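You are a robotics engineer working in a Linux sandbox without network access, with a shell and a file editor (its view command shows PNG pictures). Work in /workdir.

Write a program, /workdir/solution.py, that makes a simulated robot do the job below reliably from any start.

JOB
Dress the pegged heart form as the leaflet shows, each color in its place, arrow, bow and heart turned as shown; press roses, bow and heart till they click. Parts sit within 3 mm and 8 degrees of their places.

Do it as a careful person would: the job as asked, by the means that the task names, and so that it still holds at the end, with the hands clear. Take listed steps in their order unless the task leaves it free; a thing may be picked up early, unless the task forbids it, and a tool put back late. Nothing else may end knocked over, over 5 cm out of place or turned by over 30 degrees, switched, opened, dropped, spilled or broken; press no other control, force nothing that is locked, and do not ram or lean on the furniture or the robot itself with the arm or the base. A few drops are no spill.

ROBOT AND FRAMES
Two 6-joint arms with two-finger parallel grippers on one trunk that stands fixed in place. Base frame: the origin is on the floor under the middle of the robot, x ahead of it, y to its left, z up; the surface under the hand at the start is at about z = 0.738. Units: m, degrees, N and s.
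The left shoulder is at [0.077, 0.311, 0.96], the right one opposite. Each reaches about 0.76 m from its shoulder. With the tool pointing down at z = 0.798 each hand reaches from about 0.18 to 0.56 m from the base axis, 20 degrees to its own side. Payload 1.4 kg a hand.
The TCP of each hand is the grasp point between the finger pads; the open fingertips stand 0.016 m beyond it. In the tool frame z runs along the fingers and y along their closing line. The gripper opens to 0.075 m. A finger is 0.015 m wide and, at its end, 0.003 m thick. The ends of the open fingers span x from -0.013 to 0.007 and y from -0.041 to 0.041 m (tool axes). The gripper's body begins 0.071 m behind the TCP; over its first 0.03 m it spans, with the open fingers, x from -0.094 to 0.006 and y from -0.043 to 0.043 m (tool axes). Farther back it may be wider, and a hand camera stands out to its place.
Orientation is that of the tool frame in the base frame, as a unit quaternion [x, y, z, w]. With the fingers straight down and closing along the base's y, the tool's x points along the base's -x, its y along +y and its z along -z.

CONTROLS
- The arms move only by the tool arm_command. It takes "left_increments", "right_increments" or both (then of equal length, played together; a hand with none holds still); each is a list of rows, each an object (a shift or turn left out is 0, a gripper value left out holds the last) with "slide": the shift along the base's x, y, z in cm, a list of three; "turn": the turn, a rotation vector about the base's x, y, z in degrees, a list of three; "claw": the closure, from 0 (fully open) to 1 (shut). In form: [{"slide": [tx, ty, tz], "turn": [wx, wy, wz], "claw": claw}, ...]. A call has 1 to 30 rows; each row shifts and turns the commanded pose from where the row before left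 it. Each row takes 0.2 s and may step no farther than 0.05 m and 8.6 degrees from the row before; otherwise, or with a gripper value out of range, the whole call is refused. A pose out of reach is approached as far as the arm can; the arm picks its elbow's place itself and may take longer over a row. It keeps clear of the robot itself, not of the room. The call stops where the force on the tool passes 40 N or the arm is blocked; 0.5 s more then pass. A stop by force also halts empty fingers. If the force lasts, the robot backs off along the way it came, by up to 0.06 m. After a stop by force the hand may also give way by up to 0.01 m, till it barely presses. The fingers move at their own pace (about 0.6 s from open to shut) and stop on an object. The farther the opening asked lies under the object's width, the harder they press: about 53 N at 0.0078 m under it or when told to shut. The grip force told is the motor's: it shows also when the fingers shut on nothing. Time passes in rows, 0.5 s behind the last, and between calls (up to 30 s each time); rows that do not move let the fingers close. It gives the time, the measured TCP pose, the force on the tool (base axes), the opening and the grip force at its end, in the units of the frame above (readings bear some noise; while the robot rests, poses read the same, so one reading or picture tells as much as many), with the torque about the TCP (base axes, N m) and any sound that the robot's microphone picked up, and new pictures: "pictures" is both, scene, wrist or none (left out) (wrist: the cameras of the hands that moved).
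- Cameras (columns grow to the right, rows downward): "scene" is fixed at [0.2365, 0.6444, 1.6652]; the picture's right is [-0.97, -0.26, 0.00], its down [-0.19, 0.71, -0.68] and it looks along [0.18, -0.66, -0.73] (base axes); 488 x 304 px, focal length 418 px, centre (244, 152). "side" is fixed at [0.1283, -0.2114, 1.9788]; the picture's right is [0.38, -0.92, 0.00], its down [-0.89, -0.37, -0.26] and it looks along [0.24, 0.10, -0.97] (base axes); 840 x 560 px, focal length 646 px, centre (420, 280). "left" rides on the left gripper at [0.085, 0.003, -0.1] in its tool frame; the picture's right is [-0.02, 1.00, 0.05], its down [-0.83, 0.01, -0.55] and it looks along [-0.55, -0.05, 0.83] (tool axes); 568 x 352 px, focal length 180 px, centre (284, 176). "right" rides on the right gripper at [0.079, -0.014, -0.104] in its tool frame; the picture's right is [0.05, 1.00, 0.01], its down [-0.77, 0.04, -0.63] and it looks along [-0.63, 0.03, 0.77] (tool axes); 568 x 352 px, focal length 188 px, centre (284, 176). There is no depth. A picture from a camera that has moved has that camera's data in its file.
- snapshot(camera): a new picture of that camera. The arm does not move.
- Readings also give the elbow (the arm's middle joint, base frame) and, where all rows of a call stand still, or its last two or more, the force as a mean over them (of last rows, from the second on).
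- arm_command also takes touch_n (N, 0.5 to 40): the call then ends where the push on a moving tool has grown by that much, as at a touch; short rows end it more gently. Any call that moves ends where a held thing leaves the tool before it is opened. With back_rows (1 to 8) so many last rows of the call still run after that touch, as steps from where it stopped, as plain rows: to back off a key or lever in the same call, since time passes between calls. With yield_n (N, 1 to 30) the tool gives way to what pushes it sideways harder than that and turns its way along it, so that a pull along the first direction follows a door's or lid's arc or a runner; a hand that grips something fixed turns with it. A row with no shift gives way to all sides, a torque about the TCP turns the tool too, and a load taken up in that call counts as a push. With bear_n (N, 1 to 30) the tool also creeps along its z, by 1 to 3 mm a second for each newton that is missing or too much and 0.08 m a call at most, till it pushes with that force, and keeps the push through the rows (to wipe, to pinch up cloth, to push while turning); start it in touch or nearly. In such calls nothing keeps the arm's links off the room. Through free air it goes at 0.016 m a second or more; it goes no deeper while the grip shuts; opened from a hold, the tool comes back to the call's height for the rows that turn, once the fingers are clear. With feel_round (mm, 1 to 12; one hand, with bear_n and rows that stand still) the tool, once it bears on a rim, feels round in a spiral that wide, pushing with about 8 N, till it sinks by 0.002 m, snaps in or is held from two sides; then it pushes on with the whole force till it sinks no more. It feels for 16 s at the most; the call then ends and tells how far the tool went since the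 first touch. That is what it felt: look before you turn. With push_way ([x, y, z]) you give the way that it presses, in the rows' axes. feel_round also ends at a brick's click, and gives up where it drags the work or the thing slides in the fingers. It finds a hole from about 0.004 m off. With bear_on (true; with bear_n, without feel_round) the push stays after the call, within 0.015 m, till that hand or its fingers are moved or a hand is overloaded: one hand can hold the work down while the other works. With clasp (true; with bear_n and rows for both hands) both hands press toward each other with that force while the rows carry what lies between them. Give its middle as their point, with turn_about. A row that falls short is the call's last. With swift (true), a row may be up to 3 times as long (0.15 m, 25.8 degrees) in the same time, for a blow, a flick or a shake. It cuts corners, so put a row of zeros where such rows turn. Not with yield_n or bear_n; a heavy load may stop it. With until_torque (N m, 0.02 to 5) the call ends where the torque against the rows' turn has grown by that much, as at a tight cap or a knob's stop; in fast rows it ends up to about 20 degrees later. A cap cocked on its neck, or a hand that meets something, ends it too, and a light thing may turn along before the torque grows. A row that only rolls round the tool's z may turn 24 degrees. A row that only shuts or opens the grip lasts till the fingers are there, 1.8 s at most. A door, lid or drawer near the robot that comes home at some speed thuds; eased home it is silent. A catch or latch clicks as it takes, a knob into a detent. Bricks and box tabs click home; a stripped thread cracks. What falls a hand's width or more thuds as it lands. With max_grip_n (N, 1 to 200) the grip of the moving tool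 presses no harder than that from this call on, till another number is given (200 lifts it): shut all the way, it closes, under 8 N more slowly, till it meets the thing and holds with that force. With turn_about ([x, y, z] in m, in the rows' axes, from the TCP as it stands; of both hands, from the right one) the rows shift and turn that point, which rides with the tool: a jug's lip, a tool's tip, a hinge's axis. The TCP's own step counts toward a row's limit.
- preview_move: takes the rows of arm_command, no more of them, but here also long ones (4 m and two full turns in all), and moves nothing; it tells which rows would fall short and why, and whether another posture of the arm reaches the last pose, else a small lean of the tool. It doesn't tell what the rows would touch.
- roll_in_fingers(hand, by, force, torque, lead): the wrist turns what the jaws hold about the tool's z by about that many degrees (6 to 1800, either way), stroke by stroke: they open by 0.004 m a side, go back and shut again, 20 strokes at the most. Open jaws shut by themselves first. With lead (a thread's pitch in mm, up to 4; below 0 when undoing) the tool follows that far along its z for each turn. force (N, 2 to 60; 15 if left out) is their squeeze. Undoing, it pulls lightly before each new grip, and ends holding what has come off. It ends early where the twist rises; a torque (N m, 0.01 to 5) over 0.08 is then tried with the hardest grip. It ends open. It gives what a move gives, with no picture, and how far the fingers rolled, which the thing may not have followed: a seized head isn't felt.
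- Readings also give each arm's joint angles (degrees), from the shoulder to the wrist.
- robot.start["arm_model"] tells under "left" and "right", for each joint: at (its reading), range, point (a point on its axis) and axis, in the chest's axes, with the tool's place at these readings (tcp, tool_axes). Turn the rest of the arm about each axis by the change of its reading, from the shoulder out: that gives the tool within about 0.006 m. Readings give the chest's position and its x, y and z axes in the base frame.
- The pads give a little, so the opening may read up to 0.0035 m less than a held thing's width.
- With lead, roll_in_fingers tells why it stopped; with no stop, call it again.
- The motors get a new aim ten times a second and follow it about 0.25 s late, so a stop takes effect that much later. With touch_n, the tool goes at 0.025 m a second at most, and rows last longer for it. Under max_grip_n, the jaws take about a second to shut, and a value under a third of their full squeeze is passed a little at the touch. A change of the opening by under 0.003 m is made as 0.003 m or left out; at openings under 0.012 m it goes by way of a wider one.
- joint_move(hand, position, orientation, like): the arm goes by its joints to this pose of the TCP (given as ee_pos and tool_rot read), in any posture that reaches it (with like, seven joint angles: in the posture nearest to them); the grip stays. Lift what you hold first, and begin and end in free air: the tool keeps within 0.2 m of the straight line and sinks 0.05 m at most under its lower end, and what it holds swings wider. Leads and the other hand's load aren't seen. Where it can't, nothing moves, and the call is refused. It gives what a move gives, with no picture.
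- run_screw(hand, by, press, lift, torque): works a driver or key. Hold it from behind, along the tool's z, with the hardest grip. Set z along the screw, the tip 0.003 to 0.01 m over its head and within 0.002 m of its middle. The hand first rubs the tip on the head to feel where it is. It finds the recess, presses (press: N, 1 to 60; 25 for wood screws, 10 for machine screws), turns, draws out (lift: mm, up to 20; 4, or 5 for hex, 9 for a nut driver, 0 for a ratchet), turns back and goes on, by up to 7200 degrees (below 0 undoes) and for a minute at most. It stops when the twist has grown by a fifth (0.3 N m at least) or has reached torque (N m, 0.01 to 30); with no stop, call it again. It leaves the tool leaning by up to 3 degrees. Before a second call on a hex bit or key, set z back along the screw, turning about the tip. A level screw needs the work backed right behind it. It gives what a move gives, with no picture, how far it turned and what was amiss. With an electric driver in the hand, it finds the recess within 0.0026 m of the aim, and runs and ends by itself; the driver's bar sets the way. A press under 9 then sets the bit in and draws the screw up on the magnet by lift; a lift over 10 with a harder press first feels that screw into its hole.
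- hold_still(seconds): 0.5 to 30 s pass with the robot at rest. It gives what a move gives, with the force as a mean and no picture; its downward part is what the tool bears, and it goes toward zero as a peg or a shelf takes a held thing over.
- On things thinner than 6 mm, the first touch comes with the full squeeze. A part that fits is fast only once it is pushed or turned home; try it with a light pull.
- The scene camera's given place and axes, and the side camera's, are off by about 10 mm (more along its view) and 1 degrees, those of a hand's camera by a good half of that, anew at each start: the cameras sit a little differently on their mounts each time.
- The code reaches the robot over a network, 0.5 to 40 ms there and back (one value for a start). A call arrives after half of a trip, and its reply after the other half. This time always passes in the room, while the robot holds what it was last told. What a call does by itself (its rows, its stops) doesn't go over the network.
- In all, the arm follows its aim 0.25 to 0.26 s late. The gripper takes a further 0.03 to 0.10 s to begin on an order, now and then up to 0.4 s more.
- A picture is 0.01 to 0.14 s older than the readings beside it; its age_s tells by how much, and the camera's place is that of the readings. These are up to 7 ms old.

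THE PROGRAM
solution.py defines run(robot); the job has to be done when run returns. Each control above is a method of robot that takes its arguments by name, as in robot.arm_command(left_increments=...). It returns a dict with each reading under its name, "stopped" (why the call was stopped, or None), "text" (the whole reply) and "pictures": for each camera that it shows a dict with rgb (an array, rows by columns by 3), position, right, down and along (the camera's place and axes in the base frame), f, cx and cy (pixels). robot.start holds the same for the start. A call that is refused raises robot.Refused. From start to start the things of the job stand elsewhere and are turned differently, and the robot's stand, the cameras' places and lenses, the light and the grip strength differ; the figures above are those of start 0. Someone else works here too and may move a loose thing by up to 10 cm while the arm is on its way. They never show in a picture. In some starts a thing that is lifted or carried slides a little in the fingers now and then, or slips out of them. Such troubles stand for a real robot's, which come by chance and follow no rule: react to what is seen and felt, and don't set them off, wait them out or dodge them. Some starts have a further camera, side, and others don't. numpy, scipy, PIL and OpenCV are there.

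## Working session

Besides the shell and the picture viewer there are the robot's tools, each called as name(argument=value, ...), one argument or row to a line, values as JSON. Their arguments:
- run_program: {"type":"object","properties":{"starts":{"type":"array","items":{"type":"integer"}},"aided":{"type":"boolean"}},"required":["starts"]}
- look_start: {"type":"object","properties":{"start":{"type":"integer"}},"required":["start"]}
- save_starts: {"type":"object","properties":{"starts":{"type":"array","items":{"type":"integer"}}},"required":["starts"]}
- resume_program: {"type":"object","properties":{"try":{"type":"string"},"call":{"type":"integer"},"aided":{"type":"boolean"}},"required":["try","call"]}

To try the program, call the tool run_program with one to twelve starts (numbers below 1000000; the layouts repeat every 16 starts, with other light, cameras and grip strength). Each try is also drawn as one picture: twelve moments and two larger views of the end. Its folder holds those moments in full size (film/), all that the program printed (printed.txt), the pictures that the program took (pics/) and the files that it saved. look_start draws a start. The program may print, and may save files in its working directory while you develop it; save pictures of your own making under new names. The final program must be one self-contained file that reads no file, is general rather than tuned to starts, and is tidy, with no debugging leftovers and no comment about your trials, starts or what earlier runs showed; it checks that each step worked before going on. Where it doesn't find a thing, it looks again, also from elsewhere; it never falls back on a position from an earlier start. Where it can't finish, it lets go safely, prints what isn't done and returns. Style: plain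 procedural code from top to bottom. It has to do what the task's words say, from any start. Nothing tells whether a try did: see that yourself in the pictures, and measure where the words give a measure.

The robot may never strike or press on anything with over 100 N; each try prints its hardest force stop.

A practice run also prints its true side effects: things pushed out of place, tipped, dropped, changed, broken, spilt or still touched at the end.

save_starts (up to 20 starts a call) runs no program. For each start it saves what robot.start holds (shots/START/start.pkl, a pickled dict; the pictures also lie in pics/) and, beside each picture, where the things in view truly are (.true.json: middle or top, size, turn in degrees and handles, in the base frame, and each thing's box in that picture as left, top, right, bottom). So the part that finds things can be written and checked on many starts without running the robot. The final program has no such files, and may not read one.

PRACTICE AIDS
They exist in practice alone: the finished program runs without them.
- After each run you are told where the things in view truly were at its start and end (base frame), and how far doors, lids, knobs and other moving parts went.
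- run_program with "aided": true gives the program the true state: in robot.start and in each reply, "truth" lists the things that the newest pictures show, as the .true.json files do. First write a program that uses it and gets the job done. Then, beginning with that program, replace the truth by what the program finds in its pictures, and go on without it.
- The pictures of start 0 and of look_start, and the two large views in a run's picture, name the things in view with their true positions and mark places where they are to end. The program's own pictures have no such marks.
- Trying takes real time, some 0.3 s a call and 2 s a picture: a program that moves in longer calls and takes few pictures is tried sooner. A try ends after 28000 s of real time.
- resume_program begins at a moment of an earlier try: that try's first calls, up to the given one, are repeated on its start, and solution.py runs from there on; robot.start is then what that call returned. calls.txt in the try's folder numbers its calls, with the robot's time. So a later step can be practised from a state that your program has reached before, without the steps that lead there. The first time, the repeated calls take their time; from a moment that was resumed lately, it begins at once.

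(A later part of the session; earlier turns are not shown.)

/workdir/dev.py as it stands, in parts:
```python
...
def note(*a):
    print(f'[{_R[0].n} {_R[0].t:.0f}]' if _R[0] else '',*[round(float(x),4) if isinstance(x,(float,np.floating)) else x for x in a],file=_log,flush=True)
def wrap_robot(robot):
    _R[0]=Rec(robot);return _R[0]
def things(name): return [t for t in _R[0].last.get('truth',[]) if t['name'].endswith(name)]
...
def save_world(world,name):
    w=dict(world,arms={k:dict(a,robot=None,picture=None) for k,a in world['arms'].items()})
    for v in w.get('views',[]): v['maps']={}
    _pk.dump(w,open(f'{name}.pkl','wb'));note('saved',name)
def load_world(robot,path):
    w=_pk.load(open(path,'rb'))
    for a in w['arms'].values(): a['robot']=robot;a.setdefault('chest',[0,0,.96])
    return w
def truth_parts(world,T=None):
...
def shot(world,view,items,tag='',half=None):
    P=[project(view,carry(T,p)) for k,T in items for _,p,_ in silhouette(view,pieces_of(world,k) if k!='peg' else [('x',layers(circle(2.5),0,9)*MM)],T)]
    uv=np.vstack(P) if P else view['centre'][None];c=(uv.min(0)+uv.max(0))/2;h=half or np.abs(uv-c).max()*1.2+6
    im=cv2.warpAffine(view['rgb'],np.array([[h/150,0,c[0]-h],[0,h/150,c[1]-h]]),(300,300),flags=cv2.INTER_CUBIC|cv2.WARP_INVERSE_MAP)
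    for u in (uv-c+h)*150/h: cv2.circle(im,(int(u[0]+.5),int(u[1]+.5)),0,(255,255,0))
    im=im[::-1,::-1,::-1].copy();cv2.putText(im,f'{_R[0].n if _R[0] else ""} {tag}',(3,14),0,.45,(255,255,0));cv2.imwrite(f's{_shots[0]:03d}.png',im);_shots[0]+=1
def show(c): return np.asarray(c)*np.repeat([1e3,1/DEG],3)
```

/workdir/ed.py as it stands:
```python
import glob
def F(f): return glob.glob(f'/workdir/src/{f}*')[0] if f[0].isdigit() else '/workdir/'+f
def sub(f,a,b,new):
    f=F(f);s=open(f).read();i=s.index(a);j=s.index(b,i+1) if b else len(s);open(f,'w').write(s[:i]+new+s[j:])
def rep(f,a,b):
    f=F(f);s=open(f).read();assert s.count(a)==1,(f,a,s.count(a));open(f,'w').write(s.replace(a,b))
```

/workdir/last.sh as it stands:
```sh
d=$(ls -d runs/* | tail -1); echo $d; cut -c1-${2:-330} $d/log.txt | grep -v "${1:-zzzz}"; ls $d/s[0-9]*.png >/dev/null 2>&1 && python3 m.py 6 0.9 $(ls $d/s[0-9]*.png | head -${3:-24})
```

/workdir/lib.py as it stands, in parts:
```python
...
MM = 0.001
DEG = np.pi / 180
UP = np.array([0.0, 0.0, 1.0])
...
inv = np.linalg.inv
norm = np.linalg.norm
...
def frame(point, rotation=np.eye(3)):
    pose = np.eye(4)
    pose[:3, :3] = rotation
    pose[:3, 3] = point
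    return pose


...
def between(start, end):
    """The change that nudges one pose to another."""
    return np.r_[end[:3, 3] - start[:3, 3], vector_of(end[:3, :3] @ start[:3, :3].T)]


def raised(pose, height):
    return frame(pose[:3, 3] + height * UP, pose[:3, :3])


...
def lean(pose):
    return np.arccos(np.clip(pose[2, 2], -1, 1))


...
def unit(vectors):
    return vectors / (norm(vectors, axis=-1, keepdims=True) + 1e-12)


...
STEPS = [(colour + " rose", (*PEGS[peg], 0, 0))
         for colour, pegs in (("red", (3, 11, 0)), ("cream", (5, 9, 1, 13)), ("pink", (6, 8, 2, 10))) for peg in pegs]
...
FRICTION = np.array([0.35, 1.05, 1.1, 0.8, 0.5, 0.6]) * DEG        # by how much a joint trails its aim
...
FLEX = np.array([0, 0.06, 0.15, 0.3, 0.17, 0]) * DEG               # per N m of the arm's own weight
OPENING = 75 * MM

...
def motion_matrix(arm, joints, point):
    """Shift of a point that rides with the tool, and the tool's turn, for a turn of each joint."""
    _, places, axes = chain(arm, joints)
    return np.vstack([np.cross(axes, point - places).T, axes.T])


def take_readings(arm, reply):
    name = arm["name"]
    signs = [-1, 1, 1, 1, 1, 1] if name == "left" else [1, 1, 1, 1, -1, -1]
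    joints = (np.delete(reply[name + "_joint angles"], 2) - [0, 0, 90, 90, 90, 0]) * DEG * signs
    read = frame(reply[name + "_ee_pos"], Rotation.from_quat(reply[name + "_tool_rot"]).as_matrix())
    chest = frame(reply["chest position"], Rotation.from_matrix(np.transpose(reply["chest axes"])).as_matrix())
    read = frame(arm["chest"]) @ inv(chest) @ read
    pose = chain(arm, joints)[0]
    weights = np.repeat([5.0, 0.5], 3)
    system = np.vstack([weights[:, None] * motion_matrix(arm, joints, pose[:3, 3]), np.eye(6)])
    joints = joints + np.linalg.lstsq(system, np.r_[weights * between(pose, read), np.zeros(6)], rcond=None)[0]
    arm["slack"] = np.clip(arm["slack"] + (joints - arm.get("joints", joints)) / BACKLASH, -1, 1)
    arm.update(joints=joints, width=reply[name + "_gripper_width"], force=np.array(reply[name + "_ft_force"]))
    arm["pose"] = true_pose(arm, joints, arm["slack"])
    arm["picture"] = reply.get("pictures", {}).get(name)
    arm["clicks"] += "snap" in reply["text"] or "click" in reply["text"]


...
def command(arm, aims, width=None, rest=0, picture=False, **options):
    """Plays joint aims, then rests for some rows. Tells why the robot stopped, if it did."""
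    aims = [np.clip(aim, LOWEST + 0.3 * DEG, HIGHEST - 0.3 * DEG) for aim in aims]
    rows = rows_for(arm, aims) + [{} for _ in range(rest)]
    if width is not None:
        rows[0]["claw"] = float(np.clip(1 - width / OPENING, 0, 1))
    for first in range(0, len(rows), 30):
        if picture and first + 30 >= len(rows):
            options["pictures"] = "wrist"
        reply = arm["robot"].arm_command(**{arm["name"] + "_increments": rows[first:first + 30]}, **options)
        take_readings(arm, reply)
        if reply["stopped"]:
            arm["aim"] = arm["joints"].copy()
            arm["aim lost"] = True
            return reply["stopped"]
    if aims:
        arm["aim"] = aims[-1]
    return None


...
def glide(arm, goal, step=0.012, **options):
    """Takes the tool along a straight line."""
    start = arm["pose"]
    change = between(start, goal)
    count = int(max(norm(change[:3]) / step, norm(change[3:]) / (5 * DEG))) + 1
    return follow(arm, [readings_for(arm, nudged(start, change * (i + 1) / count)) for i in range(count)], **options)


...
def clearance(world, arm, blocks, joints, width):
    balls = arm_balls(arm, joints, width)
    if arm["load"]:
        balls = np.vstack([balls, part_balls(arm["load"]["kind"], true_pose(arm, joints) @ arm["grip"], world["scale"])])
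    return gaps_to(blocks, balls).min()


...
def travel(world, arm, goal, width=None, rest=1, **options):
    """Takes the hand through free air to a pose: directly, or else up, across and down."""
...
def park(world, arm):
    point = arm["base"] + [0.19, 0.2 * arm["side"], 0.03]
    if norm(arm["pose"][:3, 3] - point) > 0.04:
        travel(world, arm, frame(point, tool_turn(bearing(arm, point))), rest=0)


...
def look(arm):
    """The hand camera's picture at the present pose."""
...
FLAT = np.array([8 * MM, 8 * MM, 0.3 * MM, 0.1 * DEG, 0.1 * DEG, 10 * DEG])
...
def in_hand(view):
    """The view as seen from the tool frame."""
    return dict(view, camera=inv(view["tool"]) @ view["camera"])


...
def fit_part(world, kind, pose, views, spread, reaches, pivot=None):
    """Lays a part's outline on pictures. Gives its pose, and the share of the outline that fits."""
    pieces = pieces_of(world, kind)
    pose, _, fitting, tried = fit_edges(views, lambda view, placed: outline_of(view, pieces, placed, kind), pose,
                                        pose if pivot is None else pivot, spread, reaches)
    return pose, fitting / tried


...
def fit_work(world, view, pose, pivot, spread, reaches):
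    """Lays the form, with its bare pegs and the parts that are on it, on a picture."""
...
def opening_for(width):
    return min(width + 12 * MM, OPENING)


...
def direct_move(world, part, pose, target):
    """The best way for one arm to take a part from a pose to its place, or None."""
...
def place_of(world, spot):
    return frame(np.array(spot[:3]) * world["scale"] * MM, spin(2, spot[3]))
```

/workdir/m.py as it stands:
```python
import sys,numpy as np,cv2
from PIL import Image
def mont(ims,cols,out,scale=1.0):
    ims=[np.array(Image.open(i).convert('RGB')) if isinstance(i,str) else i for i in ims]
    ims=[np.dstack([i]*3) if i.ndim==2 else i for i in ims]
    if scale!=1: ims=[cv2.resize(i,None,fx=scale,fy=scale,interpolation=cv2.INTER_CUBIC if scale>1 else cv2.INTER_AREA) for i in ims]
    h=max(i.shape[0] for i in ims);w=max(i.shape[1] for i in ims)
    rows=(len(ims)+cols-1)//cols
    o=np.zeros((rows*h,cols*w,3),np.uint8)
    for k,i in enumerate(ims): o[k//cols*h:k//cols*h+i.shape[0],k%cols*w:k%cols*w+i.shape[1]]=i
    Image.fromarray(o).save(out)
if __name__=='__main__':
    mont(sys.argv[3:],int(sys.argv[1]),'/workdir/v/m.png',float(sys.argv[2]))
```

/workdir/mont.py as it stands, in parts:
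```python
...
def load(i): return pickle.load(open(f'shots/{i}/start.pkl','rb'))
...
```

```bash
cd /workdir && python3 - <<'E'
from ed import *
rep('20','OPENING = 75','STIFFNESS = np.array([80, 80, 80, 10, 10, 10])                     # N m for each radian off the aim\nOPENING = 75')
rep('20','''            arm["aim lost"] = True
            return reply["stopped"]
    if aims:
        arm["aim"] = aims[-1]
    return None
''','''            raise RuntimeError(reply["stopped"])
    if aims:
        arm["aim"] = aims[-1]
''')
rep('20','''then rests for some rows. Tells why the robot stopped, if it did."""''','''then rests for some rows. A stop of the robot is raised."""''')
rep('20','''    arm["picture"] = reply.get''','''    if arm["load"]:
        arm["load"]["pose"] = arm["pose"] @ arm["grip"]
    arm["picture"] = reply.get''')
open(F('20'),'a').write('''
def shift_joints(arm, change, lead=FRICTION, **options):
    """Turns some joints a little, and leaves all of them without strain, so that none creeps on."""
    goal = arm["joints"] + change
    command(arm, [goal + np.sign(change) * lead] * 3 + [goal], **options)


def wrist_change(arm, grip, goal, lever, way):
    """The wrist's turns that put a frame which rides with the tool on the line through a goal, and its heading right.

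    The line runs along the given way, or else as the shoulder would carry the frame. The heading counts as at the
    end of the lever. Gives the turns, the miss that each of them mends, and by how much the frame rises."""
    pose = arm["pose"] @ grip
    motion, off = motion_matrix(arm, arm["joints"], pose[:3, 3]), between(pose, goal)
    way = motion[:3, 1] if way is None else way
    misses = np.array([[1, 0, -way[0] / way[2], 0, 0, 0], [0, 1, -way[1] / way[2], 0, 0, 0], [0, 0, 0, 0, 0, lever]])
    effect = misses @ motion * [0, 0, 0, 1, 1, lever > 0]
    change = np.linalg.lstsq(effect, misses @ off, rcond=1e-6)[0]
    return change, np.abs(change) * norm(effect, axis=0), motion[2] @ change


def steer(arm, grip, goal, lever, tolerance, way=None):
    """Lines a frame up with a goal by the wrist alone, whose joints move finely."""
    lead = FRICTION
    for _ in range(9):
        change, misses, rise = wrist_change(arm, grip, goal, lever, way)
        if misses.max() < tolerance:
            return
        lack = goal[2, 3] + 1.5 * MM - (arm["pose"] @ grip)[2, 3] - min(rise, 0)
        if way is None and lack > 0:
            change = np.eye(6)[1] * (lack + 1.5 * MM) / motion_matrix(arm, arm["joints"], goal[:3, 3])[2, 1]
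        else:
            change = np.clip(change * (misses > 0.5 * tolerance), -6 * DEG, 6 * DEG)
        before = arm["joints"]
        shift_joints(arm, change, lead)
        lead = np.clip(lead + 0.6 * (change - arm["joints"] + before) * np.sign(change), 0.6 * FRICTION, 2 * FRICTION)

''')
E
cat > src/70_handle.py <<'E'

# ---------------------------------------------------------------- handling

LEVERS = {"rose": 0.0, "heart": 0.02, "bow": 0.02, "arrow": 0.116}


def sight_part(world, arm, part, earlier=()):
    """Measures a lying part afresh, from where the hand is."""
    view = look(arm)
    pose, share = fit_part(world, part["kind"], part["pose"], [view], FLAT, (8, 5, 3, 1.5))
    note("sight", part["name"], show(between(part["pose"], pose)), share)  #D
    shot(world, view, [(part["kind"], pose)], "sight")  #D
    part["pose"] = pose
    return view


def check_grip(world, arm):
    """Measures how the part sits in the fingers. Gives the picture."""
    view, part = look(arm), arm["load"]
    upward = arm["pose"][2, :3]
    ahead = unit(np.cross([0, 1, 0], upward))
    pivot = frame([0, 0, 0], np.array([ahead, np.cross(upward, ahead), upward]).T)
    spread = np.array([3 * MM, 3 * MM, 0.1 * MM, DEG, DEG, 0.01 * DEG])
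    if part["kind"] != "rose":
        spread = np.array([3 * MM, 3 * MM, 0.3 * MM, 2 * DEG, 1 * DEG, 6 * DEG])
    grip, share = fit_part(world, part["kind"], arm["grip"], [in_hand(view)], spread, (6, 4, 2, 1.5), pivot)
    note("grip", show(between(inv(pivot) @ arm["grip"], inv(pivot) @ grip)), share, arm["width"], true_tilt(world, part))  #D
    arm["grip"], part["pose"] = grip, arm["pose"] @ grip
    return view


def pick(world, move):
    arm, part = move["arm"], move["part"]
    park(world, world["arms"]["left" if arm["name"] == "right" else "right"])
    travel(world, arm, raised(part["pose"] @ inv(move["grip"]), 0.05), opening_for(move["width"]), 2, picture=True)
    sight_part(world, arm, part)
    glide(arm, raised(part["pose"] @ inv(move["grip"]), 0.027), rest=2, picture=True)
    sight_part(world, arm, part)
    glide(arm, part["pose"] @ inv(move["grip"]), 0.006, rest=2, picture=True)
    sight_part(world, arm, part)
    goal = part["pose"] @ inv(move["grip"])
    note("down", show(between(goal, arm["pose"])))  #D
    steer(arm, np.eye(4), goal, LEVERS[part["kind"]] / 3, 1.0 * MM, goal[:3, 2])
    command(arm, [arm["joints"]], 0, rest=3, picture=True)
    if abs(arm["width"] + MM - move["width"]) > 7 * MM:
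        raise RuntimeError("the fingers did not close on the part")
    arm.update(load=part, grip=inv(arm["pose"]) @ part["pose"])
    check_grip(world, arm)
    glide(arm, raised(arm["pose"], 0.04))


def locate_place(world, view, place):
    """Where this picture shows a place on the form."""
    spread = np.repeat([4 * MM, 0.7 * DEG], 3)
    form, share = fit_work(world, view, world["form"], world["form"] @ place, spread, (7, 4, 2, 1.5))
    note("form", show(between(world["form"] @ place, form @ place)), share)  #D
    return form @ place


def lower(arm, seat, top):
    """Lets the part down: by the shoulder alone till it is past the peg's top, then straight on to its seat."""
    point = (arm["pose"] @ arm["grip"])[:3, 3]
    motion, start = motion_matrix(arm, arm["joints"], point)[:3], arm["joints"] + np.eye(6)[1] * 1.1 * FRICTION[1]
    middle = min(top - 3 * MM, point[2])
    entered = start + np.eye(6)[1] * (middle - point[2]) / motion[2, 1]
    seated = entered + np.linalg.lstsq(motion * [0, 1, 0, 1, 0, 0], UP * (seat - 2 * MM - middle), rcond=1e-6)[0]
    command(arm, [*np.linspace(start, entered, 4), *np.linspace(entered, seated, 4)], picture=True)


def press(arm, forces):
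    """Pushes the held part straight down, harder and harder, till it clicks. Tells whether it did."""
    clicks, joints = arm["clicks"], arm["joints"]
    give = motion_matrix(arm, joints, (arm["pose"] @ arm["grip"])[:3, 3])[2] / STIFFNESS
    for force in forces:
        command(arm, np.linspace(arm["aim"], joints - force * give, 3)[1:], rest=2)
        if arm["clicks"] > clicks:
            break
    note("pressed", force, arm["force"], arm["clicks"] > clicks)  #D
    command(arm, np.linspace(arm["aim"], joints, 4)[1:])
    return arm["clicks"] > clicks


def seat(world, move, place):
    """Puts the held part on its peg and presses it home. Tells whether it is."""
    arm, part, size = move["arm"], move["part"], world["scale"] * MM
    clicks, turn = arm["clicks"], inv(world["form"] @ place) @ move["goal"]
    travel(world, arm, raised(move["goal"] @ inv(arm["grip"]), 0.045), rest=2, picture=True)
    goal = locate_place(world, check_grip(world, arm), place) @ turn
    glide(arm, raised(goal @ inv(arm["grip"]), 0.015), 0.007, rest=1)
    command(arm, [arm["joints"]], picture=True)
    goal = locate_place(world, check_grip(world, arm), place) @ turn
    for attempt in range(6):
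        top = raised(goal, 9.2 * size)
        note("before", show(between(goal, part["pose"])))  #D
        steer(arm, arm["grip"], top, LEVERS[part["kind"]], 0.45 * MM)
        lower(arm, goal[2, 3], top[2, 3])
        view = check_grip(world, arm)
        goal = locate_place(world, view, place) @ turn
        note("LOWERED", attempt, show(between(goal, part["pose"])), arm["force"])  #D
        shot(world, view, [(part["kind"], part["pose"]), ("peg", goal)], "low")  #D
        height = part["pose"][2, 3] - goal[2, 3]
        if arm["clicks"] > clicks:
            return True
        if height < 4.5 * MM:
            if part["kind"] == "arrow":
                press(arm, (5,))
                return True
            if press(arm, (10, 15, 20, 26, 32)):
                return True
        else:
            # It rests on the peg's top, which tells how far from the camera it is.
            ray = part["pose"][:3, 3] - view["camera"][:3, 3]
            part["pose"][:3, 3] += ray * np.clip(9.2 * size - height, -4 * MM, 4 * MM) / ray[2]
            arm["grip"] = inv(arm["pose"]) @ part["pose"]
    return False


def let_go(arm):
    arm["load"] = None
    command(arm, [arm["joints"]], opening_for(arm["width"]), rest=2)
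    glide(arm, raised(arm["pose"], 0.05))

E
cat > build.py <<'E'
import glob,sys
def source(extra=(),debug=True):
    s=''.join(open(f).read() for f in sorted(glob.glob('/workdir/src/*.py'))+list(extra))
    return s if debug else ''.join(l for l in s.splitlines(True) if not l.rstrip().endswith('#D'))
if __name__=='__main__':
    open('/workdir/lib.py','w').write(source(debug=False))
    if sys.argv[1:]!=['lib']: open('/workdir/solution.py','w').write(source(sys.argv[1:],bool(sys.argv[1:])).rstrip()+'\n')
E
cat >> dev.py <<'E'
def true_tilt(world,part):
    T=things(part['kind'])
    if not T: return ''
    t=min(T,key=lambda t:norm(t['centre']-part['pose'][:3,3]));return f"true tilt {t['tilt']} yaw {t['yaw']} mine {lean(part['pose'])/DEG:.1f}"
def start_truth(i):
    import json,glob
    o=[]
    for f in glob.glob(f'/workdir/shots/{i}/pics/*.true.json'):
        for t in json.load(open(f))['things']:
            t.pop('box',None)
            if t not in o:o.append(t)
    return o
E
cat > e8.py <<'E'
def run(robot):
    robot=wrap_robot(robot);world=load_world(robot,'/workdir/runs/007_start0/w0.pkl');world['views']=[]
    world['parts']=truth_parts(world,start_truth(0))
    for p in world['parts']:p['name']=p['kind'] if p['kind']!='rose' else 'pink rose'
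    near=lambda x,y:min(world['parts'],key=lambda p:norm(p['pose'][:2,3]-[x,y]))
    for x in((.673,.02),(.517,.12),(.466,.075)):near(*x)['name']='red rose'
    for x in((.58,.139),(.447,.154),(.509,.004),(.307,-.019)):near(*x)['name']='cream rose'
    for i,(name,spot) in enumerate(STEPS):
        place=place_of(world,spot);save_world(world,f'w{i}')
        m=min([m for p in world['parts'] if p['name']==name and 'place' not in p and (m:=direct_move(world,p,p['pose'],world['form']@place))],key=lambda m:m['cost'])
        note('=====',name,m['arm']['name'],m['cost']);pick(world,m)
        ok=seat(world,m,place);let_go(m['arm']);m['part'].update(place=place,pose=world['form']@place)
        if not ok:break
E
python3 build.py dev.py e8.py
```

```text
(no output)
```

resume_program(
  try="007_start0",
  call=34,
  aided=true,
)

```text
start 0: the program crashed; ended at 177 s after 44 calls; force stops 0; side effects: the hand isn't clear of rose red; picture: runs/014_start0/film.png
truly, at the start (base frame, m): pegged heart form middle [0.439, -0.225, 0.761], turned -104.0 degrees; cupid arrow middle [0.414, -0.603, 0.757], turned -45.0 degrees; pop-on rose middle [0.673, 0.02, 0.757], turned -16.0 degrees; pop-on rose middle [0.517, 0.12, 0.765], turned 49.0 degrees; pop-on rose middle [0.466, 0.075, 0.765], turned -39.0 degrees; pop-on rose middle [0.307, -0.019, 0.765], turned 101.0 degrees; pop-on rose middle [0.58, 0.139, 0.765], turned 92.0 degrees; pop-on rose middle [0.509, 0.004, 0.765], turned 112.0 degrees; pop-on rose middle [0.447, 0.154, 0.765], turned -172.0 degrees; pop-on rose middle [0.367, 0.056, 0.765], turned -142.0 degrees; pop-on rose middle [0.469, 0.23, 0.757], turned -117.0 degrees; pop-on rose middle [0.568, -0.017, 0.765], turned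 -125.0 degrees; pop-on rose middle [0.376, 0.142, 0.765], turned -144.0 degrees; ribbon bow middle [0.468, -0.448, 0.755], turned -119.0 degrees; pop-on heart middle [0.368, -0.436, 0.754], turned 29.0 degrees; wreath project board middle [0.436, -0.214, 0.743], turned -99.0 degrees
truly, at the end (base frame, m): pegged heart form middle [0.439, -0.225, 0.761], turned -104.0 degrees; cupid arrow middle [0.414, -0.603, 0.757], turned -45.0 degrees; pop-on rose middle [0.673, 0.02, 0.757], turned -16.0 degrees; pop-on rose middle [0.512, 0.119, 0.765], turned 52.0 degrees; pop-on rose middle [0.411, -0.336, 0.784], turned -105.0 degrees; pop-on rose middle [0.58, 0.139, 0.765], turned 92.0 degrees; pop-on rose middle [0.509, 0.004, 0.765], turned 112.0 degrees; pop-on rose middle [0.447, 0.154, 0.765], turned -172.0 degrees; pop-on rose middle [0.367, 0.056, 0.765], turned -142.0 degrees; pop-on rose middle [0.469, 0.23, 0.757], turned -117.0 degrees; pop-on rose middle [0.568, -0.017, 0.765], turned -125.0 degrees; pop-on rose middle [0.376, 0.142, 0.765], turned -144.0 degrees; ribbon bow middle [0.468, -0.448, 0.755], turned -119.0 degrees; pop-on heart middle [0.368, -0.436, 0.754], turned 29.0 degrees; wreath project board middle [0.436, -0.214, 0.743], turned -99.0 degrees
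Traceback (most recent call last):
  File "solution.py", line 1280, in run
    note('=====',name,m['arm']['name'],m['cost']);pick(world,m)
                                                  ~~~~^^^^^^^^^
  File "solution.py", line 1128, in pick
    raise RuntimeError("the fingers did not close on the part")
RuntimeError: the fingers did not close on the part
```

```bash
cd /workdir; sh last.sh 'sight\|grip\|form\|before\|saved'
```

```text
runs/014_start0
[0 102] ===== red rose right 0.8155
[3 112] down [ 0.84 -1.71  3.62 -0.13 -0.35 -0.5 ]
[22 142] LOWERED 0 [-1.08 -0.54  8.65 -0.1   1.17 -0.4 ] [-7.2 -0.2 11.9]
[32 156] LOWERED 1 [ 0.51  0.05  0.5   0.3   1.72 -0.3 ] [-0.5 -0.3  4. ]
[34 159]   reply: None ['heard: snap']
[34 159] pressed 15 [ 2.  -0.2 12.7] True
[37 162] ===== red rose left 1.2472
[41 173] down [-9.14 -0.06  1.51  0.07 -0.13  2.25]
```

```bash
cd /workdir && sh last.sh; wc -l solution.py
```

```text
runs/014_start0
[0 102] saved w0
[0 102] ===== red rose right 0.8155
[1 108] sight red rose [-2.65 -0.24  0.08 -0.   -0.   -0.41] 0.5926
[2 110] sight red rose [-1.14  1.71  0.08  0.    0.01  3.07] 0.7117
[3 112] sight red rose [ 0.2   0.01 -0.   -0.01  0.    0.15] 0.7054
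[3 112] down [ 0.84 -1.71  3.62 -0.13 -0.35 -0.5 ]
[8 119] grip [ 0.48  1.1  -0.    0.1   0.32  0.  ] 0.7368 0.0416 true tilt 0 yaw -39.0 mine 0.0
[10 125] grip [-0.12 -0.26 -0.   -0.46  0.66 -0.  ] 0.8021 0.0416 true tilt 0 yaw -105.0 mine 0.9
[10 125] form [-0.05  1.84 -0.48 -0.15  0.08  0.12] 0.9945
[12 127] grip [-0.11  0.13 -0.   -0.26  0.34  0.  ] 0.8105 0.0416 true tilt 0 yaw -105.0 mine 0.9
[12 127] form [ 0.81  0.12  0.26 -0.2  -0.17 -0.03] 0.9329
[12 127] before [-4.34  1.57 12.2   0.26  1.41 -0.13]
[22 142] grip [-0.02  0.05  0.   -0.03  0.19  0.  ] 0.8316 0.0416 true tilt 1 yaw -105.0 mine 0.9
[22 142] form [ 1.16  0.36 -0.17 -0.19 -0.16  0.03] 0.9172
[22 142] LOWERED 0 [-1.08 -0.54  8.65 -0.1   1.17 -0.4 ] [-7.2 -0.2 11.9]
[22 142] before [-1.35 -0.48  8.87 -0.1   1.17 -0.4 ]
[32 156] grip [-0.05 -0.09  0.   -0.11  0.39  0.  ] 0.7447 0.0416 true tilt 1 yaw -105.0 mine 1.3
[32 156] form [ 0.3   0.92  0.12 -0.19 -0.06  0.09] 0.9
[32 156] LOWERED 1 [ 0.51  0.05  0.5   0.3   1.72 -0.3 ] [-0.5 -0.3  4. ]
[34 159]   reply: None ['heard: snap']
[34 159] pressed 15 [ 2.  -0.2 12.7] True
[37 162] saved w1
[37 162] ===== red rose left 1.2472
[39 170] sight red rose [ 4.24  3.05  0.   -0.   -0.   -5.24] 0.2892
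[40 171] sight red rose [ 5.72 -3.1  -0.   -0.   -0.   -0.82] 0.2759
[41 173] sight red rose [ 8.18 -2.26  0.03  0.   -0.   -2.26] 0.2234
[41 173] down [-9.14 -0.06  1.51  0.07 -0.13  2.25]
1282 solution.py
```

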